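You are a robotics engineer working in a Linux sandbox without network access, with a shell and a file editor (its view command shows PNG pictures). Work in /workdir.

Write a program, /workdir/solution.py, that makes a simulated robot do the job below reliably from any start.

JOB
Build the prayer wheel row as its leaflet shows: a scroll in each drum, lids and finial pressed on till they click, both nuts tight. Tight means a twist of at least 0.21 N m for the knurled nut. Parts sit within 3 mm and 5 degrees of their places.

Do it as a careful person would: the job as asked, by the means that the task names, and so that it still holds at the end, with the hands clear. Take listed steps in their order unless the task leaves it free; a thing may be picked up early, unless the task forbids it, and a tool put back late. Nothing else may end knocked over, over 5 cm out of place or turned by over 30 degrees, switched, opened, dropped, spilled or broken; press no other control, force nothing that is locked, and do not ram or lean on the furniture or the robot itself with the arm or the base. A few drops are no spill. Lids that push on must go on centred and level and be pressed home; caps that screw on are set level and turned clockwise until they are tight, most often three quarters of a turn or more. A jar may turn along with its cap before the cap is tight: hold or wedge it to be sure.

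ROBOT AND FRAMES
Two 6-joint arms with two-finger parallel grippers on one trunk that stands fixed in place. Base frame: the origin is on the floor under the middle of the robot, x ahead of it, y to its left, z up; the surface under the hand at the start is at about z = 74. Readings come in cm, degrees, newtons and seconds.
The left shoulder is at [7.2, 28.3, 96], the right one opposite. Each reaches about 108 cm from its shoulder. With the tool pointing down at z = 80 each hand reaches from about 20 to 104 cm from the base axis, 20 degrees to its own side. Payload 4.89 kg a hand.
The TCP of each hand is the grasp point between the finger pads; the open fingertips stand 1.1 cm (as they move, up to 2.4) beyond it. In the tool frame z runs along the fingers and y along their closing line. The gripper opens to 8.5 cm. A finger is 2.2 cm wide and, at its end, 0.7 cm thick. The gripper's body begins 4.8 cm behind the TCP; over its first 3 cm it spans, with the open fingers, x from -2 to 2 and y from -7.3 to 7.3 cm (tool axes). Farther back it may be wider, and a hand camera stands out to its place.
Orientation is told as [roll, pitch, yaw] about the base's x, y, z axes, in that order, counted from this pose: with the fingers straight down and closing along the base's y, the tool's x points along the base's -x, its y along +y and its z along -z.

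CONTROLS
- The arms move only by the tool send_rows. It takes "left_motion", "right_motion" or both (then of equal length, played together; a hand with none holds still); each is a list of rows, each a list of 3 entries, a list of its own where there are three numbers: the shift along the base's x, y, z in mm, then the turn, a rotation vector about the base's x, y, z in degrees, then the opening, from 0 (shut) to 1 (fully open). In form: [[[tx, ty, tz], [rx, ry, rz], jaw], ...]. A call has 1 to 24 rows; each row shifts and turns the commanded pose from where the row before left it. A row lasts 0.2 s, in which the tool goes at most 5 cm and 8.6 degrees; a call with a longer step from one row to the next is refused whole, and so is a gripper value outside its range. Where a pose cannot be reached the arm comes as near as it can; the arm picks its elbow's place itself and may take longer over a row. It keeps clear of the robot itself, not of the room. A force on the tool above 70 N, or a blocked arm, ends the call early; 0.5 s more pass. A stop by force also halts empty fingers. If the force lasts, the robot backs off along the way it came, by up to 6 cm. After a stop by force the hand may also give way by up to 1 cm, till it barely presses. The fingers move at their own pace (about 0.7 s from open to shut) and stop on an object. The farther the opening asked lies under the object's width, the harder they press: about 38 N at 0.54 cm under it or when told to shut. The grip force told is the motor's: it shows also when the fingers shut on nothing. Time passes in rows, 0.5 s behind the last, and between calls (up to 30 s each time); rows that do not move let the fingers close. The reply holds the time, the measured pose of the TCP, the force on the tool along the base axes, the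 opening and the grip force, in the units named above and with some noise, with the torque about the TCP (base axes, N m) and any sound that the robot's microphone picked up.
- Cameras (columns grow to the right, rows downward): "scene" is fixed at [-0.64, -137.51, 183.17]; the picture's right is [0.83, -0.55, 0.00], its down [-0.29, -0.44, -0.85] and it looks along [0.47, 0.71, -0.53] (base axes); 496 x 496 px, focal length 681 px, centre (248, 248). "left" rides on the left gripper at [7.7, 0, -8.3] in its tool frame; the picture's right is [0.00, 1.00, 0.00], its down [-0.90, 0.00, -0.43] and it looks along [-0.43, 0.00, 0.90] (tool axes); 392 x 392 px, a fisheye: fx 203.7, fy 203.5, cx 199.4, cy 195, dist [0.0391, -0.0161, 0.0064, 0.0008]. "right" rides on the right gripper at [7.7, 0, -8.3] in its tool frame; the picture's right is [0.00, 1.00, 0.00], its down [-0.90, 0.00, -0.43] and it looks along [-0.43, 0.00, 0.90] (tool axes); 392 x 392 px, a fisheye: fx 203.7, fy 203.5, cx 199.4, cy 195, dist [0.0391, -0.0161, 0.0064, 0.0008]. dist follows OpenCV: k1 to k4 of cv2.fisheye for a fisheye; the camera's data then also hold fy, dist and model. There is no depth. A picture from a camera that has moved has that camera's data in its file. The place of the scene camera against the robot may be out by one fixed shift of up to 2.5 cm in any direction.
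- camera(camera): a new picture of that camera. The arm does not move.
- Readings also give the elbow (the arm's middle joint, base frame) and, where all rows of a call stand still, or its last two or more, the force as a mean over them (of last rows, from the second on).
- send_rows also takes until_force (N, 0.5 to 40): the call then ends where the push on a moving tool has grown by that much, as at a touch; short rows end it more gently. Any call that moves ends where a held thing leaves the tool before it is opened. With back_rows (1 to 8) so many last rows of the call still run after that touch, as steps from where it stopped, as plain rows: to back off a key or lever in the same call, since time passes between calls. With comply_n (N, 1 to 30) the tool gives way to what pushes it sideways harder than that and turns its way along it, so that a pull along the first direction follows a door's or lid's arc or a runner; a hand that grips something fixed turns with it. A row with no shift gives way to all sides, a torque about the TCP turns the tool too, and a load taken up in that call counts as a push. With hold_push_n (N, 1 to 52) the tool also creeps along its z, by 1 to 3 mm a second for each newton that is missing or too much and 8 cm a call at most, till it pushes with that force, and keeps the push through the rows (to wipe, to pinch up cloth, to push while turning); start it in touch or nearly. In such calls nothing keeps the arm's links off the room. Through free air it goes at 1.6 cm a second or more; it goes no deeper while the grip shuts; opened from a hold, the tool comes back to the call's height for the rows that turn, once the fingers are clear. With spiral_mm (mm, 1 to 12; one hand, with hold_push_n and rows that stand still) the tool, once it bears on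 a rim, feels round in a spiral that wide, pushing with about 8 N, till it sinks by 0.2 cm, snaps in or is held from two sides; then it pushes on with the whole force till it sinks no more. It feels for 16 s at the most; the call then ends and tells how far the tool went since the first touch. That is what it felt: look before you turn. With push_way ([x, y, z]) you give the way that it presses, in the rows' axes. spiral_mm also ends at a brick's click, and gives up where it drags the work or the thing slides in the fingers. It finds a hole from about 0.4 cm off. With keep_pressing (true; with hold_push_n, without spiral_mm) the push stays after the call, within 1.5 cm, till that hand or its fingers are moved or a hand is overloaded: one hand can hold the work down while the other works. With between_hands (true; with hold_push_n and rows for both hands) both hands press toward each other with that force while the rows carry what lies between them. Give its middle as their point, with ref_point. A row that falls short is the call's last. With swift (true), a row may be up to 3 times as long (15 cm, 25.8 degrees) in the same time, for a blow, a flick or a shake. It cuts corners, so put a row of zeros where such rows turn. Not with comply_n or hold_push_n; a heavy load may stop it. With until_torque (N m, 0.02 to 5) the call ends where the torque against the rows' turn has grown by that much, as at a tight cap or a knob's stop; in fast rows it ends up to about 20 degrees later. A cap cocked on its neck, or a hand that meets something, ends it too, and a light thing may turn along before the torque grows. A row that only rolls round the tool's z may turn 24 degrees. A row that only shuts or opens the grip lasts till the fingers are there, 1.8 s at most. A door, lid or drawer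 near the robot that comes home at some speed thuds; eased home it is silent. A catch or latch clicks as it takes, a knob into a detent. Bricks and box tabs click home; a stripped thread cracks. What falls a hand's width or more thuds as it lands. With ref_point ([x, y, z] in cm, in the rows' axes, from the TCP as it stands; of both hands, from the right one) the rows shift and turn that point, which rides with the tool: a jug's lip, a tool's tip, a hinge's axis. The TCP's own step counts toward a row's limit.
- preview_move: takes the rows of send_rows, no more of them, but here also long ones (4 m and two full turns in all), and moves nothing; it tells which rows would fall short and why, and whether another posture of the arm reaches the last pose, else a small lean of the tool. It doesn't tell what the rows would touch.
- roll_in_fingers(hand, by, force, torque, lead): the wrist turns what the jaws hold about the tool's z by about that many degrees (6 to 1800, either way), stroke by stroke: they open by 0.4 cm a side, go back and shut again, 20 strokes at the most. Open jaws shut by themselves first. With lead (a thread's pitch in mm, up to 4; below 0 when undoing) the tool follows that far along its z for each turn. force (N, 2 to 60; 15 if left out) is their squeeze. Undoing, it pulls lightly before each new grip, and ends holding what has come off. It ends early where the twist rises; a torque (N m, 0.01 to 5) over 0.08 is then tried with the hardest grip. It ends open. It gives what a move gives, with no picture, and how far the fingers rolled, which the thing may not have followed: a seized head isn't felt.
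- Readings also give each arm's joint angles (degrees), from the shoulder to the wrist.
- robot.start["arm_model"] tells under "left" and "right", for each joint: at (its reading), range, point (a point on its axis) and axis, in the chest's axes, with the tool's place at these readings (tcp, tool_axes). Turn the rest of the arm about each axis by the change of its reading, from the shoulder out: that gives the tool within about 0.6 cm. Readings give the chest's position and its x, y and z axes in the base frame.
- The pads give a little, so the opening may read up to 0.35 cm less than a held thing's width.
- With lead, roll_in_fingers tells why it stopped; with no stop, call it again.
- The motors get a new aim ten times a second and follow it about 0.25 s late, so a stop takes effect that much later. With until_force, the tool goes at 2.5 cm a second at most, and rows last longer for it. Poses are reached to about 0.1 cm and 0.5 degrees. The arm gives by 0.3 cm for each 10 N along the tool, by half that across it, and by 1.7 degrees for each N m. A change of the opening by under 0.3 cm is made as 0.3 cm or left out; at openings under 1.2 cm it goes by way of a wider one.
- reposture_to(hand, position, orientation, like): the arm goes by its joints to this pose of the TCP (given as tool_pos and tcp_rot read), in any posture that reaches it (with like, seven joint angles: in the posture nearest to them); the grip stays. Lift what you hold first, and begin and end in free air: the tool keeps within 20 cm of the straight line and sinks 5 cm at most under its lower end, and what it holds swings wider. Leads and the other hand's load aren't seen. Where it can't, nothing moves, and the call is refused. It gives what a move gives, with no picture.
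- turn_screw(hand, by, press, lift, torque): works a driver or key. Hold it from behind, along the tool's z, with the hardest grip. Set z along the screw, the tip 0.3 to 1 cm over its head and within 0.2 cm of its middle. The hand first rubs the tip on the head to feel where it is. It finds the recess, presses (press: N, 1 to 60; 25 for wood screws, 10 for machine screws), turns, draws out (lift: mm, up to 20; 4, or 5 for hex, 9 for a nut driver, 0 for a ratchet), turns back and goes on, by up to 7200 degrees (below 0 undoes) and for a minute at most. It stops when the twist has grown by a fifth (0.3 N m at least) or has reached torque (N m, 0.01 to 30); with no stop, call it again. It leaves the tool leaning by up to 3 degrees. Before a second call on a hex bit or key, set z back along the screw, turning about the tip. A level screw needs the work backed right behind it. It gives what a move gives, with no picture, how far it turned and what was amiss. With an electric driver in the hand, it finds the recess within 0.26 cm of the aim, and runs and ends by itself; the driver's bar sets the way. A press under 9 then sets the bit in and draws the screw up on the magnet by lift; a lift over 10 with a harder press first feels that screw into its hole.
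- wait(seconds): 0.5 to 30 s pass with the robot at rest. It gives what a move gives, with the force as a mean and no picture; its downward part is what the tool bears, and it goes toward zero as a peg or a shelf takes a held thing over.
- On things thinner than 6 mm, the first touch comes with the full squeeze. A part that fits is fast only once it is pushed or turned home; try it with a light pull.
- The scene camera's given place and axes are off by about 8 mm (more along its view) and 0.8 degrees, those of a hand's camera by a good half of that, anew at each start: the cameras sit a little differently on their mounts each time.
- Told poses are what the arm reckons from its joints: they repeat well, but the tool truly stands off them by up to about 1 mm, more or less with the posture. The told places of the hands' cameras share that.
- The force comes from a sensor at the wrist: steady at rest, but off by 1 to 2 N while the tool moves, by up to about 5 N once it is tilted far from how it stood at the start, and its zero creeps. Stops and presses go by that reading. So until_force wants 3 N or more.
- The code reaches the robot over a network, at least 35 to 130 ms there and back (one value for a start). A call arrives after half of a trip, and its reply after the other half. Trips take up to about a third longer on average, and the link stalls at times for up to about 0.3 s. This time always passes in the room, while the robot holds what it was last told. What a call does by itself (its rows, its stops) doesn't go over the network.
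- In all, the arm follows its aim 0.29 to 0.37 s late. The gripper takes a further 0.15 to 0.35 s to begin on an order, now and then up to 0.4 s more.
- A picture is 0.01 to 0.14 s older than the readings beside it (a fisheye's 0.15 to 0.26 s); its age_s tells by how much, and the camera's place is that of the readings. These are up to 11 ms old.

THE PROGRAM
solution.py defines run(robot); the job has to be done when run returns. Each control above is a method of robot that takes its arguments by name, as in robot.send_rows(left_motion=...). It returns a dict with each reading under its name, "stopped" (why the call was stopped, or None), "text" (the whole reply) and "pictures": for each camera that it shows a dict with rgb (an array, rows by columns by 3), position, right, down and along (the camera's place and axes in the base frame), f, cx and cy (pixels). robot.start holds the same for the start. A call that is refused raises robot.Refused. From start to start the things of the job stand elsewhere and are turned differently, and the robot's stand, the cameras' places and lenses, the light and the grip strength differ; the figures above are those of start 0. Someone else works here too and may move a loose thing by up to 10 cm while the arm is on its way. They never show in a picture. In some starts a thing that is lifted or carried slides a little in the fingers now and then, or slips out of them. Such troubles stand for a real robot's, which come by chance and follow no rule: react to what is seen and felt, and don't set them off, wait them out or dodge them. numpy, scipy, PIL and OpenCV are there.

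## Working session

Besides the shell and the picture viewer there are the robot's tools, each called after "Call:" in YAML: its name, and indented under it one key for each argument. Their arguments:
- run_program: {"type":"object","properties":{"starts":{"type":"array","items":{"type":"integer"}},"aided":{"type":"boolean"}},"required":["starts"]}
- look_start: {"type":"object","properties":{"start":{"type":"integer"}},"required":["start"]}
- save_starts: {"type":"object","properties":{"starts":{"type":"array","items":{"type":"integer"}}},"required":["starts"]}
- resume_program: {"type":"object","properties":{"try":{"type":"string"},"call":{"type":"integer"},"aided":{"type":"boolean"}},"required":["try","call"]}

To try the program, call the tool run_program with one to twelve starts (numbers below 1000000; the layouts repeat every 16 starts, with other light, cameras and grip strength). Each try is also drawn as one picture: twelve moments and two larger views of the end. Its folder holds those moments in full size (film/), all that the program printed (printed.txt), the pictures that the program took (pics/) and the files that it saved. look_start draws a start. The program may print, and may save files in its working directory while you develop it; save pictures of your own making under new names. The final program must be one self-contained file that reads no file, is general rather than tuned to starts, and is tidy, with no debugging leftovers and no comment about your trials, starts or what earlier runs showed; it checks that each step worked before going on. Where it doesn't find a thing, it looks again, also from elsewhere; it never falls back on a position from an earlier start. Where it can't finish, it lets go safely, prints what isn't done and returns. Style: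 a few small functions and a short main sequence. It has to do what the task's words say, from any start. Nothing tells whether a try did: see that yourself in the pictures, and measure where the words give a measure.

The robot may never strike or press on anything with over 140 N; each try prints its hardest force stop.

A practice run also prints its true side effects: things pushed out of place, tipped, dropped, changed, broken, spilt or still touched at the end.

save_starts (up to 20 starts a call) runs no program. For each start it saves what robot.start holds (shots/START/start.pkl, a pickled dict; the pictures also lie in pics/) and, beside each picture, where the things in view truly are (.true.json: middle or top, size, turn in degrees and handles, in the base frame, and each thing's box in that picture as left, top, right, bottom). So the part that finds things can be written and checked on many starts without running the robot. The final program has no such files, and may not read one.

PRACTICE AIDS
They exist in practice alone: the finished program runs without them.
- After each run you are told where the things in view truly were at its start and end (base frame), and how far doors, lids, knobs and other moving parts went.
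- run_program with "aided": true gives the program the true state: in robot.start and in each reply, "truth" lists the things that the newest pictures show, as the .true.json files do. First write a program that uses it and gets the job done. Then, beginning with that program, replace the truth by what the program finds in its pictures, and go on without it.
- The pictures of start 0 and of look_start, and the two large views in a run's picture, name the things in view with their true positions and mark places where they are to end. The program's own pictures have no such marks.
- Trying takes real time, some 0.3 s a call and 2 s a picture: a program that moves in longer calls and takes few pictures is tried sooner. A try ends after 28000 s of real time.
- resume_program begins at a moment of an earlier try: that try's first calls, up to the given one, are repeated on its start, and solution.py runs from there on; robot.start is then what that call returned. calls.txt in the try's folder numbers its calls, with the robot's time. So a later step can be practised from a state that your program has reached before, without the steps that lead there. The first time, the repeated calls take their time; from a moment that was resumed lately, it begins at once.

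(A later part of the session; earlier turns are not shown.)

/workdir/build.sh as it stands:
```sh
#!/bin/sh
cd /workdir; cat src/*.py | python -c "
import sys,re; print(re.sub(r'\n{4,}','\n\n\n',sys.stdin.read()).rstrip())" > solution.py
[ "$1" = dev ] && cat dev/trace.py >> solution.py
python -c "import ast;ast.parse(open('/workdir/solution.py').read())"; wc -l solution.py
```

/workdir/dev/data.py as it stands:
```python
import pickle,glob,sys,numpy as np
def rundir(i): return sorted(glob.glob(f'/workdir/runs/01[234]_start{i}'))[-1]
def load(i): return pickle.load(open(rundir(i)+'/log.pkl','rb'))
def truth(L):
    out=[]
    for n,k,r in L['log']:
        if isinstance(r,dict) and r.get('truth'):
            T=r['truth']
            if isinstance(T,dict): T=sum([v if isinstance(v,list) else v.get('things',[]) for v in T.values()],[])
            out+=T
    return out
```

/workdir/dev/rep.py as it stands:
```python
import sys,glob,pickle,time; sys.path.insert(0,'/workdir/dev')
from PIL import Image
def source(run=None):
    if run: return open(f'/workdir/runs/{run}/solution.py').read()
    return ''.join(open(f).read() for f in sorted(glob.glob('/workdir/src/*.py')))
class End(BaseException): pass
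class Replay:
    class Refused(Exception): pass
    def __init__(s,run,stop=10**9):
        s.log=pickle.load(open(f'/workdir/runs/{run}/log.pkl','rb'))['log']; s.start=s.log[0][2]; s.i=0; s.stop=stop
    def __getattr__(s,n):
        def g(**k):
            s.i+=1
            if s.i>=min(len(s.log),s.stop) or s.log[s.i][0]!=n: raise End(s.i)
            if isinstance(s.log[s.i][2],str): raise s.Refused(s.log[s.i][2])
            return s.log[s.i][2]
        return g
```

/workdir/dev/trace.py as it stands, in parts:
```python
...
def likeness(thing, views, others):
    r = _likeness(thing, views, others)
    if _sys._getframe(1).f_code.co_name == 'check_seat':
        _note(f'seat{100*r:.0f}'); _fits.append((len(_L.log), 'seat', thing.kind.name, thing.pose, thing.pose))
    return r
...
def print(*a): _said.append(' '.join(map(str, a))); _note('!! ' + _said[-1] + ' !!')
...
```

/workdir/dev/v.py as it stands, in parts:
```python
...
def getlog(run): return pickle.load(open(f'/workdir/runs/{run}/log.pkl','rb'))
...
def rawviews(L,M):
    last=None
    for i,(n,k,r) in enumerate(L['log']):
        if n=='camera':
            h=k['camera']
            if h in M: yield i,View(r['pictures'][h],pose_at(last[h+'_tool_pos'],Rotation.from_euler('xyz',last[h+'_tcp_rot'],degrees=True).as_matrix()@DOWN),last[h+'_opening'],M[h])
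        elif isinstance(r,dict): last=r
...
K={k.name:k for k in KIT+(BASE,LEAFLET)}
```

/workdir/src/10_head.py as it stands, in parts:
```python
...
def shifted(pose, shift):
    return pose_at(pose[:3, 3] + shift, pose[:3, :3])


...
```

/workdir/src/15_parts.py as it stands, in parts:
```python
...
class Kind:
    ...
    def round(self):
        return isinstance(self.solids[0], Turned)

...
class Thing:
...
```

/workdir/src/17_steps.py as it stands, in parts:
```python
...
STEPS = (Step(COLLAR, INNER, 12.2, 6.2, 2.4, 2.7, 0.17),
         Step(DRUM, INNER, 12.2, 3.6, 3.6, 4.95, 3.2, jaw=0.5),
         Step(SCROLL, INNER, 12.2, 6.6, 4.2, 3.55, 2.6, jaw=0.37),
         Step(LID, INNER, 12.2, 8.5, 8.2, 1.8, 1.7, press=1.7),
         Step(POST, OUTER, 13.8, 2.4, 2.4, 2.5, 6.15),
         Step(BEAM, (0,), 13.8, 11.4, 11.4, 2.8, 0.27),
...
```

```bash
cd /workdir && cat src/60_plan.py src/70_bench.py; cat dev/q0.py; cat dev/v.py; cat dev/trace.py
```

```text
# ---------------------------------------------------------------- planning

GAPE = 1.3  # how much wider than a part the fingers open
LOOK = 7.0  # how far over a part the hand stops to look


class Room:
    """The room that is left to one arm between the things and the other arm."""

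    def __init__(self, arm, things, other_arm):
        self.arm = arm
        self.tree = cKDTree(np.vstack([0 * Z] + [apply(thing.pose, thing.kind.skin) for thing in things]))
        self.others = other_arm.balls(other_arm.home, 8.5)

    def clearance(self, pose, opening, load=None):
        """The smallest gap at a pose, as a multiple of the gap that is needed."""
        centres, radii = self.arm.balls(pose, opening)
        gaps = np.minimum(self.tree.query(centres, distance_upper_bound=12)[0],
                          np.where(radii > 0.5, centres[:, 2] - TABLE, 99))
        gaps = np.minimum(gaps, (cdist(centres, self.others[0]) - self.others[1] - 3).min(1))
        least = np.min((gaps - radii) / (0.25 + 0.15 * radii))
        if load is not None:
            least = min(least, self.tree.query(apply(pose @ load.pose, load.kind.hull[::3]))[0].min() / 0.6)
        return least

    def best(self, poses, opening, rise=LOOK, margin=1):
        """The cost and the pose of the best of some poses to come down to from so far above."""
        best = np.inf, None
        for pose in poses:
            if self.arm.reaches(pose, margin) and self.arm.reaches(shifted(pose, Z * rise), margin):
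                least = 4
                for height in np.linspace(0, 1, 5) ** 1.5 * rise:
                    least = min(least, self.clearance(shifted(pose, Z * height), opening))
                    if least < 1:
                        break
                cost = 2 / least + abs(self.arm.roll(pose)) / 900 + 0.4 / self.arm.spare(pose)
                if least >= 1 and cost < best[0]:
                    best = cost, pose
        return best

    def allows(self, pose, opening):
        return opening <= 8.5 and self.best([pose], opening)[1] is not None

    def route(self, goal):
        """Poses that lead over the things to a goal."""
        arm, start, routes = self.arm, self.arm.pose, []
        hang = max(2.5, start[2, 3] - apply(arm.carried.pose, arm.load.kind.hull)[:, 2].min()) if arm.load else 2.5
        for extra, back in itertools.product((0, 5, 12), (0, 12, 25)):
            height = max(start[2, 3], goal[2, 3], TABLE + 17 + hang + extra)
            up, over = arm.raised(start, height), arm.raised(goal, height)
            via = [shifted(pose, -X * back) for pose in (up, over) if back and pose[0, 3] - back > 40]
            least = min(self.clearance(pose, arm.opening, arm.load) if arm.reaches(pose, 0) else 0
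                        for pose in arm.way([up, *via, over], 3.5))
            routes.append((least, [up, *via, over, goal]))
            if least > 3:
                break
        least, poses = max(routes, key=lambda route: route[0])
        if least < 0.7:
            raise Trouble(f"there is no free way for the {arm.name} arm")
        return poses


def grip_on(step, pitch, bite=None):
    """The tool's pose in a part's frame, closing along its y, with the pads' lower corner near its axis."""
    turn, side = tool_turn(0, pitch), np.clip(-pitch / 15, -1, 1) * 0.55
    height = (bite or step.bite) + (1.1 - abs(side)) * abs(np.sin(np.radians(pitch)))
    return pose_at(Z * height - turn @ (side, 0, fingertips(step.width)), turn)


def off_table(tool, width):
    """The tool's pose, raised as far as the fingertips need."""
    tips = np.array([(x, y * width / 2, fingertips(width)) for x in (-1.1, 1.1) for y in (-1, 1)])
    return shifted(tool, Z * max(0, TABLE + 0.15 - apply(tool, tips)[:, 2].min()))


def turned_round(kind, pose, grip):
    """The tool's poses for all the ways in which a part can be turned without it showing."""
    return [pose @ pose_at(0 * Z, spin(Z, yaw)) @ grip for yaw in range(0, 360, 10 if kind.round else 180)]


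def grasps(step, thing, pitch, roll):
    """The poses in which the tool can take a thing from the table to put it on, rolled about its pads."""
    pads = Z * (fingertips(step.width) - 0.5)
    return [off_table(pose @ pose_at(pads, spin(X, roll)) @ pose_at(-pads), step.width)
            for pose in turned_round(step.kind, thing.pose, grip_on(step, pitch))
            if abs(pose[2, 1]) < 0.05 and pose[2, 2] < -0.55]


def waist_grasp(thing, skew, lean, roll):
    """The tool's pose and the width between the pads for taking a fallen thing round its waist."""
    waist = apply(thing.pose, thing.kind.waist)
    turn = spin(Z, skew + heading(thing.pose[:, 1]) - 90) @ spin(Y, lean) @ tool_turn(roll)
    across = (apply(thing.pose, thing.kind.hull) - waist) @ turn[:, 1]
    width = np.ptp(across)
    tool = pose_at(waist + turn @ (0, across.min() + width / 2, 0.8 - fingertips(width)), turn)
    return off_table(tool, width), width


def touches(arm, point):
    """The tool's poses in which the lowest corner of the shut fingertips rests on a point."""
    corners = np.array([(x, y, fingertips(0)) for x in (-1.1, 1.1) for y in (-0.7, 0.7)])
    for yaw, lean, roll in itertools.product((-20, -10, 0, 10, 20), (0, 25, 48, 54, 60), range(10, 360, 20)):
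        turn = spin(Z, heading(point - arm.shoulder) + yaw) @ spin(Y, -lean) @ tool_turn(roll)
        yield pose_at(point - min(corners @ turn.T, key=lambda corner: corner[2]), turn)


@dataclass
class Plan:
    step: Step
    arm: Arm
    thing: Thing
    width: float  # none if the thing is not gripped but drawn along
    pick: np.ndarray
    put: np.ndarray
    place: float = None  # none if the thing is only set down elsewhere


class Planner:
    """Chooses arm, part, grasp and place for a step."""

    SWING = 90  # how far a part can be turned between lifting it and setting it down

    def __init__(self, bench, step):
        self.bench, self.step, self.kind = bench, step, step.kind
        self.room, self.pick, self.put = cache(bench.room), cache(self.pick), cache(self.put)
        self.destinations = cache(self.destinations)

    def pick(self, arm, thing, pitch):
        for roll in (0,) if self.kind.round else (0, 10, -10, 16, -16):
            poses = filter(self.bench.untried, grasps(self.step, thing, pitch, roll))
            cost, pose = self.room(arm, thing).best(poses, self.step.width + GAPE)
            if pose is not None:
                return cost + (roll / 10) ** 2, pose
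        return np.inf, None

    def put(self, arm, place, pitch):
        step = self.step
        poses = turned_round(step.kind, self.bench.at(place, step.stop + 0.2), grip_on(step, pitch))
        return self.room(arm).best(poses, step.width + GAPE, step.tip - step.stop + 2)

    def direct(self, things):
        """The best plan that takes one of the things straight to one of the open places."""
        best, step = (np.inf, None), self.step
        things, places = [thing for thing in things if thing.tilt == self.kind.tilts[0]], self.bench.todo[self.kind]
        for lean, sign, arm, thing, place in itertools.product(step.leans, (1, -1), self.bench.arms, things, places):
            cost, pitch = step.leans.index(lean) / 2, sign * lean
            if cost + 1.1 < best[0] and self.pick(arm, thing, pitch)[0] < best[0]:
                (here, pick), (there, put) = self.pick(arm, thing, pitch), self.put(arm, place, pitch)
                if cost + here + there < best[0]:
                    best = cost + here + there, Plan(step, arm, thing, step.width, pick, put, place)
        return best[1]

    def holds(self, thing, turn):
        """Yields (arm, pick, width, grip) for lifting a thing that is to be tilted back by so much."""
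        leans, arms = sorted(range(-64, 65, 4), key=lambda lean: abs(lean - turn / 2)), self.bench.arms
        if thing.tilt == turn == 0:
            for lean, arm in itertools.product(leans, arms):
                if (pick := self.pick(arm, thing, lean)[1]) is not None:
                    yield arm, pick, self.step.width, np.linalg.inv(thing.pose) @ pick
            return
        alike = [thing] if thing.tilt % 180 else [self.kind.resting(thing.middle, yaw, thing.tilt)
                                                  for yaw in range(0, 360, 15)]
        skews = sorted(range(-90, 90, 15), key=abs) if thing.tilt % 180 and not turn else [0]
        for skew, lean, twin, roll in itertools.product(skews, leans, alike, (0, 180)):
            pick, width = waist_grasp(twin, skew, lean, roll)
            for arm in arms if abs(lean - turn) < 65 and self.bench.untried(pick) else ():
                if self.room(arm, thing).allows(pick, width + GAPE):
                    yield arm, pick, width, np.linalg.inv(twin.pose) @ pick

    def destinations(self, thing, tilt):
        """Some handy places, as (point, yaw), for a thing that is to rest at a tilt."""
        yaws = (180, 150, 210) if tilt % 180 else (0,) if self.kind.round else (90, 0)
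        handy = ((point, yaw) for point, yaw in self.bench.free_spots(thing, yaws, tilt)
                 if tilt != self.kind.tilts[0] or self.direct([self.kind.resting(point, yaw, tilt)]))
        return list(itertools.islice(handy, 10))

    def fetch(self, thing):
        """A plan that sets a thing down in a handier place, as near to its usual way of resting as can be."""
        kind = self.kind
        tilts = sorted(kind.tilts, key=lambda tilt: abs(tilt - kind.tilts[0]))
        for tilt in tilts[:tilts.index(thing.tilt) + 1]:
            turn = np.clip(thing.tilt - tilt, -self.SWING, self.SWING)
            spins = range(0, 360, 360 if tilt % 180 else 15 if kind.round else 180)
            for arm, pick, width, grip in self.holds(thing, turn) if thing.tilt - turn < tilt + 45 else ():
                for point, yaw in self.destinations(thing, tilt):
                    puts = (kind.resting(point, yaw + extra, thing.tilt - turn).pose @ grip for extra in spins)
                    _, put = self.room(arm, thing).best((off_table(put, width) for put in puts), width + GAPE)
                    if put is not None:
                        return Plan(self.step, arm, thing, width, pick, put)
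        return None

    def draw(self, thing):
        """A plan that draws a thing that cannot be gripped where it is into free room."""
        skin = apply(thing.pose, self.kind.skin)
        top = skin[skin[:, 2] > skin[:, 2].max() - 0.1]
        for share, arm, skew in itertools.product((0, 0.8), self.bench.arms, (0, 30, -30, 60, -60, 90, -90)):
            room, point = self.room(arm, thing), top.mean(0)
            point += share * (top[norm(top - arm.shoulder).argmin()] - point)
            shift = 6 * spin(Z, skew) @ unit((arm.shoulder - point) * (1, 1, 0))
            if room.tree.query(skin + shift)[0].min() > 1.5 and room.tree.query(skin + shift / 2)[0].min() > 0.5:
                poses = (pose for pose in filter(self.bench.untried, touches(arm, point))
                         if arm.reaches(pose, 0) and room.allows(shifted(pose, shift), 0))
                if (pick := room.best(poses, 0, margin=0.1)[1]) is not None:
                    return Plan(self.step, arm, thing, None, pick, shifted(pick, shift))
        return None


def plan_to_build(bench, step):
    """The next plan for a step: put a part on, else fetch one or a neighbour in its way, else draw one in."""
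    if not bench.todo[step.kind]:
        return None
    planner, things = Planner(bench, step), bench.parts(step.kind)
    if plan := planner.direct(things):
        return plan
    for thing in things + [other for thing in things for other in bench.neighbours(thing)]:
        if plan := Planner(bench, next(each for each in STEPS if each.kind is thing.kind)).fetch(thing):
            return plan
    for plan in filter(None, map(planner.draw, things)):
        return plan
    for thing in things:
        bench.forget(thing)
    bench.failed.clear()
    raise Trouble(f"no {step.kind.name} can be {'reached' if things else 'found'}")


def plan_to_lay_out(bench, step):
    """A plan that moves a part now, if the row that is built before it would be in the way of taking it."""
    later, things = copy.copy(bench), bench.parts(step.kind)
    later.loose = things
    for earlier in STEPS[:STEPS.index(step)]:
        for place in earlier.places:
            later.base = Thing(later.base.kind.joined(earlier.kind, place, earlier.seat), later.base.pose)
    return Planner(bench, step).fetch(things[0]) if things and not Planner(later, step).direct(things) else None


# ---------------------------------------------------------------- the table and what is on it

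LOOKOUTS = (((12, 14, 0), (12, 44, 0), (34, 44, 140), (34, 14, 130)),
            ((0, 32, 60), (22, 56, 100), (30, 44, 0), (32, 22, -10), (22, 0, 90)))


class Bench:
    """The two arms and what they know of the things on the table."""

    def __init__(self, robot):
        self.arms = [Arm(robot, "left"), Arm(robot, "right")]
        self.middle = np.mean([arm.pose[:3, 3] for arm in self.arms], 0) * (1, 1, 0) + Z * TABLE
        self.base, self.table, self.fixed, self.loose = None, None, [], []
        self.todo = {step.kind: list(step.places) for step in STEPS}
        self.last_seen = self.middle  # where the part that was handled last was
        self.fresh = []               # parts that have just been seen from close by
        self.failed = []              # tool poses in which a grip has failed
        self.doubts = []

    @property
    def things(self):
        return [self.base] * bool(self.base) + self.fixed + self.loose

    def apart_from(self, thing):
        return [other for other in self.things if other is not thing]

    def parts(self, kind):
        return [thing for thing in self.loose if thing.kind is kind]

    def missing(self, kind):
        return len(self.todo[kind]) - len(self.parts(kind))

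    def forget(self, thing):
        self.loose.remove(thing)
        self.last_seen = thing.middle

    def neighbours(self, thing):
        """The loose things close to a thing, nearest first."""
        gaps = {other: norm(apply(other.pose, other.kind.hull) - thing.middle).min() for other in self.loose}
        return [other for other in sorted(gaps, key=gaps.get) if other is not thing and gaps[other] < 7]

    def untried(self, tool):
        return all(np.any(norm(np.array(difference(tool, other))) > (1.5, 7)) for other in self.failed)

    def at(self, place, height):
        return self.base.pose @ pose_at((place, 0, height))

    def room(self, arm, apart=None):
        other, = (other for other in self.arms if other is not arm)
        return Room(arm, self.apart_from(apart), other)

    def free_spots(self, thing, yaws, tilt):
        """Yields (point, yaw) where a thing has room to rest, the handiest for both arms first."""
        tree, kind = self.room(self.arms[0], thing).tree, thing.kind
        spots = level_grid((40, -50), (self.base.point[0] - 8, 50), 3).reshape(-1, 3)
        costs = norm(spots - (60, 0, TABLE)) / 6 - np.minimum(tree.query(spots + Z)[0], 10)
        for point, yaw in itertools.product(spots[np.argsort(costs)], yaws):
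            free = tree.query(apply(kind.resting(point, yaw, tilt).pose, kind.hull))[0].min() > 2.5
            if free and within(self.table, point, kind.size[0] + 6):
                yield point, yaw

    def park(self, arm):
        if norm(arm.pose[:3, 3] - arm.home[:3, 3]) > 2:
            arm.move(*self.room(arm).route(arm.home))

    def travel(self, arm, goal):
        """Takes a hand over the things to a goal, with the other hand out of the way."""
        for other in self.arms:
            if other is not arm:
                self.park(other)
        arm.move(*self.room(arm).route(goal))

    def survey(self, views, lookouts):
        """Adds views of the whole table to the given ones."""
        for arm, (x, y, yaw) in itertools.product(self.arms, lookouts):
            arm.jaw = 1.0
            pose = arm.raised(pose_at(self.middle + (x, y * arm.side, 0), tool_turn(-yaw * arm.side)), TABLE + 28)
            if arm.reaches(pose, 0):
                self.travel(arm, pose)
                views.append(arm.look())
        return Survey(views, self.middle[:2] - (25, 80), self.middle[:2] + (72, 80), self.table)

    def take_stock(self):
        """Calibrates the cameras and finds the base, the leaflet and the parts."""
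        views = []
        for arm in self.arms:
            self.travel(arm, arm.raised(arm.pose, TABLE + 28))
            views += arm.calibrate(self.middle + (10, 22 * arm.side, 0))
        for lookouts in LOOKOUTS:
            survey = self.survey(views, lookouts)
            if self.base is None:
                self.find_base(survey)
            for kind in filter(self.missing, KIT):
                self.loose += survey.find(kind, self.things)[:self.missing(kind)]
            if self.base and not any(map(self.missing, KIT)):
                return
        if self.base is None:
            raise Trouble("the base or its leaflet is not to be seen")

    def find_base(self, survey):
        bases = survey.find(BASE, [])[:1]
        leaflets = survey.find(LEAFLET, bases)[:1]
        if bases and leaflets:
            self.base, self.table = bases[0], survey.outline
            self.fixed = leaflets + [Thing(CLEAT, self.base.pose @ pose_at((x, y, 0)))
                                     for x in (-14.35, 14.35) for y in (-3.9, 3.9)]

    def viewpoints(self, arm, point):
        """The tool's poses for slanting views of a point on the table, with nothing in between."""
        room, poses = self.room(arm), []
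        for yaw in range(-135, 136, 15):
            for back, up, pitch in ((6, 12, -20), (5, 19, -10), (0, 15, 15), (9, 13, -35), (16, 14, -35)):
                pose = pose_at(point, spin(Z, yaw)) @ pose_at((-back, 0, up), tool_turn(0, pitch))
                hidden = any(thing.hides(point[None] + 2 * Z, apply(pose, CAMERA))[0] for thing in self.things)
                if (pitch > 0 or not hidden) and room.allows(pose, 8.5):
                    poses.append(pose)
                    break
        return poses

    def inspect(self, point, kind, strictness=0.9):
        """Looks at a place from three sides and finds missing parts of a kind there, however they rest."""
        point = point * (1, 1, 0) + Z * TABLE
        choices = {arm: self.viewpoints(arm, point) for arm in self.arms}
        arm = max(choices, key=lambda arm: min(len(choices[arm]), 12) - norm(arm.pose[:3, 3] - point) / 20)
        poses, views, arm.jaw = choices[arm], [], 1.0
        for pose in poses[::max(1, (len(poses) - 1) // 2)][:3]:
            self.travel(arm, pose)
            views.append(arm.look())
        if not views:
            return
        for thing in [thing for thing in self.loose if norm(thing.middle - point) < 9]:
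            if likeness(thing, facing(views, thing.middle), self.apart_from(thing)) < 0.25:
                self.loose.remove(thing)
        survey, self.fresh = Survey(views, point[:2] - 13, point[:2] + 13, self.table), []
        for each in sorted(filter(self.missing, KIT), key=lambda each: each is not kind):
            found = survey.find_fallen(each, self.things, strictness if each is kind else 0.9)[:self.missing(each)]
            self.loose += found
            self.fresh += found

    def find_missing(self, kind):
        """Looks for the missing parts of a kind where one was last seen, then all over the table."""
        self.inspect(self.last_seen, kind)
        views = []
        for lookouts, strictness in zip(LOOKOUTS, (0.85, 0.7)):
            suspects = self.survey(views, lookouts).find_fallen(kind, self.things, 0.5) if self.missing(kind) else []
            for suspect in suspects:
                if self.missing(kind):
                    self.inspect(suspect.middle, kind, strictness)
import sys,glob,time; sys.path.insert(0,'/workdir/dev')
from data import *
for f in sorted(glob.glob('/workdir/src/*.py')): exec(compile(open(f).read(),f,'exec'))
K={k.name:k for k in KIT+(BASE,LEAFLET)}
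class R0:
    def __init__(s,i): s.start=pickle.load(open(f'/workdir/shots/{i}/start.pkl','rb'))
def setpose(a,p):
    a.reply=dict(a.reply); a.reply[a.name+'_tool_pos']=p[:3,3]; a.reply[a.name+'_tcp_rot']=Rotation.from_matrix(p[:3,:3]@DOWN).as_euler('xyz',degrees=True)
def bench(i):
    W=pickle.load(open(f'/workdir/dev/world_{i}.pkl','rb')); T=[Thing(K[n],p) for n,p in W]
    b=Bench(R0(i)); b.base=T[0]; b.fixed=[T[1]]+[Thing(CLEAT,b.base.pose@pose_at((14.35*x,3.9*y,0))) for x in (-1,1) for y in (-1,1)]; b.loose=T[2:]
    c=T[0].point; b.table=np.float32([(c[0]-42,c[1]-62),(c[0]+40,c[1]-62),(c[0]+40,c[1]+62),(c[0]-42,c[1]+62)])
    for a in b.arms: setpose(a,a.home)
    return b
def lean(p): return round(np.degrees(np.arccos(np.clip(-p[2,2],-1,1))))
def do(b,p,out):
    a,st=p.arm,p.step
    for o in b.arms:
        if o is not a: setpose(o,o.home)
    a.load=None; a.reply[a.name+'_opening']=p.width+GAPE
    r1=b.room(a).route(shifted(p.pick,Z*LOOK)); setpose(a,shifted(p.pick,Z*LOOK)); b.loose.remove(p.thing)
    a.load=held_as(p.pick,p.thing); a.reply[a.name+'_opening']=p.width
    rise=LOOK if p.place is None else st.tip-st.stop+1
    r2=b.room(a).route(shifted(p.put,Z*rise)); setpose(a,shifted(p.put,Z*(rise+1)))
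    q=Thing(st.kind,p.put@a.load.pose); a.load=None
    out.append(f"{st.kind.name[:3]}{a.name[0].upper()}{lean(p.pick)}"+(f'*{p.thing.tilt}>{q.tilt}/{lean(p.put)}' if p.place is None else '')+('v' if len(r1)+len(r2)>6 else ''))
    if p.place is None:
        t=min(st.kind.tilts,key=lambda t:abs(t-q.tilt))
        b.loose.append(st.kind.resting(q.middle,heading(q.pose[:,2] if t%180 else q.pose[:,0]),t))
    else: b.base=Thing(b.base.kind.joined(st.kind,p.place,st.seat),b.base.pose); b.todo[st.kind].remove(p.place)
if __name__=='__main__':
  for i in map(int,sys.argv[1:]):
    b=bench(i); t0=time.time(); out=[]
    try:
      for st,f in [(STEPS[-1],plan_to_lay_out)]+[(s,plan_to_build) for s in STEPS]:
        for _ in range(10):
            p=f(b,st)
            if p is None: break
            do(b,p,out)
    except Trouble as e: out.append('TROUBLE '+str(e))
    print(i,round(time.time()-t0),' '.join(o for o in out if o[4:]!='0'),flush=True)
from rep import *
exec(source())
def getlog(run): return pickle.load(open(f'/workdir/runs/{run}/log.pkl','rb'))
def grid(ims,c,f='/tmp/a.png'):
    ims=ims+[0*ims[0]]*(-len(ims)%c); Image.fromarray(np.vstack([np.hstack(ims[k:k+c]) for k in range(0,len(ims),c)])).save(f)
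def overlay(v,t,half,n=300,others=(),col=(0,255,255),C=None):
    C=t.middle if C is None else C
    d=unit(C-v.eye); r=unit(np.cross(d,v.axes[:,1]))*-1; dn=np.cross(d,r)
    a=np.linspace(-half,half,n); g=C+a[None,:,None]*r+a[:,None,None]*dn
    im=sample(v.rgb,v.pixel(g),cv2.INTER_CUBIC).copy()
    if col is None: return im
    P=t.edges(v.eye)[0]; P=P[v.shows(v.pixel(P))]
    for o in others: P=P[~o.hides(P,v.eye)]
    q=P-v.eye; q=q*(norm(C-v.eye)/(q@d))[:,None]
    for u,w in zip(q@r,q@dn): cv2.circle(im,(int(round((u+half)/2/half*(n-1))),int(round((w+half)/2/half*(n-1)))),0 if n<350 else 1,col,-1)
    return im
def mounts(run):
    import os
    f=f'/workdir/runs/{run}/mounts.pkl'; L=getlog(run)
    if 'mounts' in L: return L['mounts']
    if not os.path.exists(f):
        M={}
        for h in ('left','right'):
            V=[v for i,v in rawviews(L,{h:np.zeros(6)}) ][:6]; M[h]=find_mount(V,np.mean([v.tool[:3,3] for v in V],0))[0]
        pickle.dump(M,open(f,'wb'))
    return pickle.load(open(f,'rb'))
def rawviews(L,M):
    last=None
    for i,(n,k,r) in enumerate(L['log']):
        if n=='camera':
            h=k['camera']
            if h in M: yield i,View(r['pictures'][h],pose_at(last[h+'_tool_pos'],Rotation.from_euler('xyz',last[h+'_tcp_rot'],degrees=True).as_matrix()@DOWN),last[h+'_opening'],M[h])
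        elif isinstance(r,dict): last=r
def allviews(run): return dict(rawviews(getlog(run),mounts(run)))
K={k.name:k for k in KIT+(BASE,LEAFLET)}


import pickle as _pk, traceback as _tb, sys as _sys, time as _time, os as _os
_run = run
_ev = []
_L = None
def _note(s, end=' '): _ev.append(s + end)
def _r(v, n=2): return '(' + ','.join(f'{x:.{n}f}'.replace('0.', '.', 1) if abs(x) < 1 else f'{x:.{n}f}' for x in np.atleast_1d(v)) + ')'
_fit = fit
_fits = []
def fit(thing, views, others, *a, **k):
    new, sh = _fit(thing, views, others, *a, **k); who = _sys._getframe(1).f_code.co_name
    if who in ('pick_up', 'line_up'):
        d, rv = difference(thing.pose, new.pose); d = d @ views[0].tool[:3, :3] if who == 'pick_up' else d
        _note(f"{'b' if who == 'line_up' else 'p'}{_r(d[:2])}s{sh*100:.0f}")
        _fits.append((len(_L.log), who, thing.kind.name, thing.pose, new.pose))
    return new, sh
_likeness = likeness
def likeness(thing, views, others):
    r = _likeness(thing, views, others)
    if _sys._getframe(1).f_code.co_name == 'check_seat':
        _note(f'seat{100*r:.0f}'); _fits.append((len(_L.log), 'seat', thing.kind.name, thing.pose, thing.pose))
    return r
def _wrap(name, before=None, after=None, cls=None):
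    f = getattr(cls, name) if cls else globals()[name]
    def g(*a, **k):
        if before: before(*a, **k)
        r = f(*a, **k)
        if after: after(r, *a, **k)
        return r
    if cls: setattr(cls, name, g)
    else: globals()[name] = g
def _lean(p): return f'{np.degrees(np.arccos(min(1, -p[2, 2]))):.0f}' + ('u' if p[2, 0] < -.05 else '')
def _seen(r, b, p, k, *x):
    _note('INSPECT' + _r(p[:2], 0) + ''.join(f'={t.kind.name}/{t.tilt}{_r(t.middle[:2], 1)}' for t in b.fresh))
    tr = [x for _, _, rep in _L.log[-1:] if isinstance(rep, dict) for x in rep.get('truth', []) if k.name in x['name'] and norm(np.array(x['centre'][:2]) - p[:2]) < 14]
    if tr: _note('true' + ''.join(f"/{x['tilt']}{_r(x['centre'][:2], 1)}" for x in tr))
    _fits.extend((len(_L.log), 'inspect', t.kind.name, t.pose, t.pose) for t in b.fresh)
_wrap('pick_up', lambda b, p: _note(f"\n#{len(_L.log)} {p.step.kind.name}/{p.thing.tilt} {p.arm.name[0]} lean{_lean(p.pick)} {_r(p.thing.middle[:2],0)}->{p.place if p.place is not None else 'lean' + _lean(p.put) + _r(p.put[:2, 3], 0)}"))
_wrap('draw_in', lambda b, p: _note(f"\n#{len(_L.log)} DRAW {p.step.kind.name}/{p.thing.tilt} {p.arm.name[0]} lean{_lean(p.pick)} {_r(p.thing.middle[:2],1)} by {_r((p.put-p.pick)[:2,3],1)} at z{p.pick[2,3]:.1f}"))
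_wrap('look_at', None, lambda r, b, a, t: _note('look' + _r((r.middle - t.middle)[:2]) + ('F' if r is t else '')))
_wrap('lower', None, lambda r, a, *x, **k: a.load and _note(f"{'T' if r else 'v'}{foot_height(a):.2f}"), Arm)
_wrap('grip', None, lambda r, a, j: a.reading('grip_force') > 10 and _note(f'g{a.opening:.2f}'), Arm)
_wrap('inspect', lambda b, *x: setattr(b, 'fresh', []), _seen, Bench)
_wrap('survey', lambda *x: _note('SURVEY'), None, Bench)
_wrap('take_stock', lambda b, *x: globals().update(_B=b), lambda r, b, *x: _note(f'stock {len(b.loose)}/19 base {_r(b.base.point[:2])} {heading(b.base.pose[:,0]):.1f}'), Bench)
_print = print
_said = []
def print(*a): _said.append(' '.join(map(str, a))); _note('!! ' + _said[-1] + ' !!')
class _Log:
    def __init__(s, r): s._r = r; s.start = r.start; s.Refused = r.Refused; s.log = [('start', {}, {k: v for k, v in r.start.items() if k != 'pictures'})]
    def __getattr__(s, n):
        f = getattr(s._r, n)
        def g(**k):
            try: rep = f(**k)
            except s.Refused as e:
                s.log.append((n, k, str(e))); raise
            s.log.append((n, k, {a: b for a, b in rep.items() if a != 'text' and (n == 'camera' or a not in ('pictures', 'truth'))}))
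            h = k.get('hand') or ('left' if 'left_motion' in k else 'right')
            if 'spiral_mm' in k: _note('SPIRAL' + _r(rep.get(f'the {h} tool went since the first touch', [9])))
            elif 'hold_push_n' in k: _note(f"push{k['hold_push_n']}@{rep[h+'_tool_pos'][2]:.2f}")
            if n == 'roll_in_fingers': _note(f"roll{rep['fingers rolled']:.0f}" + (f"[{rep['stopped'][-16:]}]" if rep['stopped'] else ''))
            if rep.get('heard'): _note(f"<{rep['heard']}>")
            for key in rep:
                if 'out of reach' in key: _note('<REACH ' + str(rep[key])[:90] + '>')
            if n == 'send_rows' and rep['stopped'] and 'as much as was asked' not in rep['stopped'] and 'it sank' not in rep['stopped']: _note('<LEFT>' if 'left the tool' in rep['stopped'] else '<' + rep['stopped'][:90] + '>')
            return rep
        return g
def run(robot):
    global _L
    _L = _Log(robot); t0 = _time.process_time()
    try: _run(_L)
    except Exception: _note('\n' + _tb.format_exc()[-900:]); _print('CRASH', _tb.format_exc()[-200:])
    finally:
        import resource
        _note(f"\nend t={[r for _, _, r in _L.log if isinstance(r, dict) and 'time' in r][-1]['time']} calls={len(_L.log)} cpu={_time.process_time()-t0:.0f} mem={resource.getrusage(0).ru_maxrss>>10}")
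        _pk.dump(dict(log=_L.log, fits=_fits, mounts={a.name: a.mount for a in _B.arms}), open('log.pkl', 'wb')); open('trace.txt', 'w').write(''.join(_ev) + '\n')
        _print(sum(e.startswith('Mishap') for e in _said), 'mishaps;', _said[-1:], _ev[-1].strip())
```

```bash
cd /workdir/dev && ls ../runs | tail -30 && cat > a1.py <<'E'
import sys,glob,os
from v import *
seats={s.kind.name:s for s in STEPS}
pres={};absn={}
for run in sorted(os.listdir('/workdir/runs')):
    if not run.startswith('030') or not os.path.exists(f'/workdir/runs/{run}/log.pkl'): continue
    L=getlog(run); V=dict(rawviews(L,L['mounts']))
    S=[f for f in L['fits'] if f[1]=='seat']
    for n,_,name,pose,_ in S:
        i=max(k for k in V if k<n); v=V[i]
        t=Thing(K[name],pose); pres.setdefault(name,[]).append(likeness(t,[v],[]))
        k=[s.kind.name for s in STEPS].index(name)
        nxt={'collar':'drum','drum':'scroll','scroll':'lid','beam':'roof','roof':'finial'}.get(name)
        if nxt:
            t2=Thing(K[nxt],shifted(pose,Z*(seats[nxt].seat-seats[name].seat)))
            absn.setdefault(nxt,[]).append(likeness(t2,[v],[]))
    del L,V
for k in pres: print(k,'present',np.round(np.percentile(pres[k],[0,10,50,100]),2),'absent',np.round(np.percentile(absn[k],[0,50,90,100]),2) if k in absn else '')
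E
export OMP_NUM_THREADS=1; timeout 500 python a1.py
```

```text
030_start118
030_start119
030_start120
030_start121
030_start122
030_start123
030_start124
030_start125
030_start126
030_start127
030_start128
030_start129
031_start130
031_start131
031_start132
031_start133
031_start134
031_start135
031_start136
031_start137
031_start140
031_start142
031_start143
031_start144
032_start134
033_start135
034_start137
035_start137
036_start137
037_start137
collar present [0.71 0.75 0.8  0.87] absent 
drum present [0.54 0.56 0.64 0.72] absent [-0.08  0.02  0.05  0.1 ]
scroll present [0.18 0.24 0.36 0.66] absent [-0.2  -0.08 -0.01  0.06]
lid present [0.38 0.46 0.53 0.62] absent [0.27 0.44 0.53 0.58]
post present [0.2  0.24 0.4  0.76] absent 
beam present [0.53 0.55 0.61 0.73] absent 
nut present [0.51 0.6  0.76 0.85] absent 
roof present [0.44 0.48 0.61 0.68] absent [0.3  0.3  0.32 0.34]
finial present [0.36 0.4  0.46 0.75] absent [-0.12  0.03  0.04  0.05]
```

```bash
cd /workdir && export OMP_NUM_THREADS=1 && (timeout 550 python dev/q0.py 0 1 2 3 4 5 6 7 > /tmp/qa.txt 2>&1 & timeout 550 python dev/q0.py 8 9 10 11 12 13 14 15 > /tmp/qb.txt 2>&1; wait); cat /tmp/qa.txt /tmp/qb.txt | cut -c1-160; ./build.sh && awk 'length>120' solution.py | wc -l && cp solution.py /tmp/clean_038.py && diff /tmp/clean_031.py solution.py | wc -l
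```

```text
0 22 colR8 lidL8 lidR8 lidL24 posR40*0>0/40 nutR24*0>0/24 rooR0v finR28
1 20 colL16 scrL36*0>0/36 posR32 nutR0*0>0/0 rooR16v finL28
2 10 finR16*100>102/16 colL8 posL16 rooR16v finR28
3 18 finL0*100>100/0 druL8 scrL16 posL8 beaR10 nutR0*0>0/0 rooR0v finR28
4 16 colR16 scrL8 scrR16 lidL8 lidL16 nutR4*0>0/4 finR28
5 17 finL0*100>100/0 lidL8 posL16 nutR20*0>0/20 rooR16v finR28
6 16 druL8 scrR16 scrL24 lidL8 lidL16 lidL24 posR8 nutR4*0>0/4 finR28
7 17 finL20*100>100/20 druL8 scrL8 lidL32 posL16 nutR4*0>0/4 rooR8 finR28
8 19 scrL8 scrL8 lidL8 posR16 nutR4*0>0/4v rooR0v finL28
9 16 finR4*100>100/4 colL8 druL8 scrL8 scrL16 scrL24 lidL8 lidL16 posR24 nutR8*0>0/8v rooR0v finL28
10 13 finR40*100>102/40 colL8 druL8 druL24 scrL8 scrR16 lidL8 lidL16 posR8 rooR0v finR28
11 21 scrL32v posR24 beaL8 nutR4*0>0/4 nutR20*0>0/20 rooR16v finR28
12 24 scrL24 lidL8 posR16 nutR12*0>0/12 nutR12*0>0/12 rooR0v finR28
13 20 finL0*100>100/0 colR8 druL8 scrL40*0>0/40 lidL8 posR24 nutR0*0>0/0 rooR8v finR28
14 16 finL12*100>100/12 scrL24 lidL16 posR16 posR32 beaR16 nutR0*0>0/0 rooL0v finR28
15 9 druR24 druR24 posR8 rooR0v finR28
1472 solution.py
0
113
```

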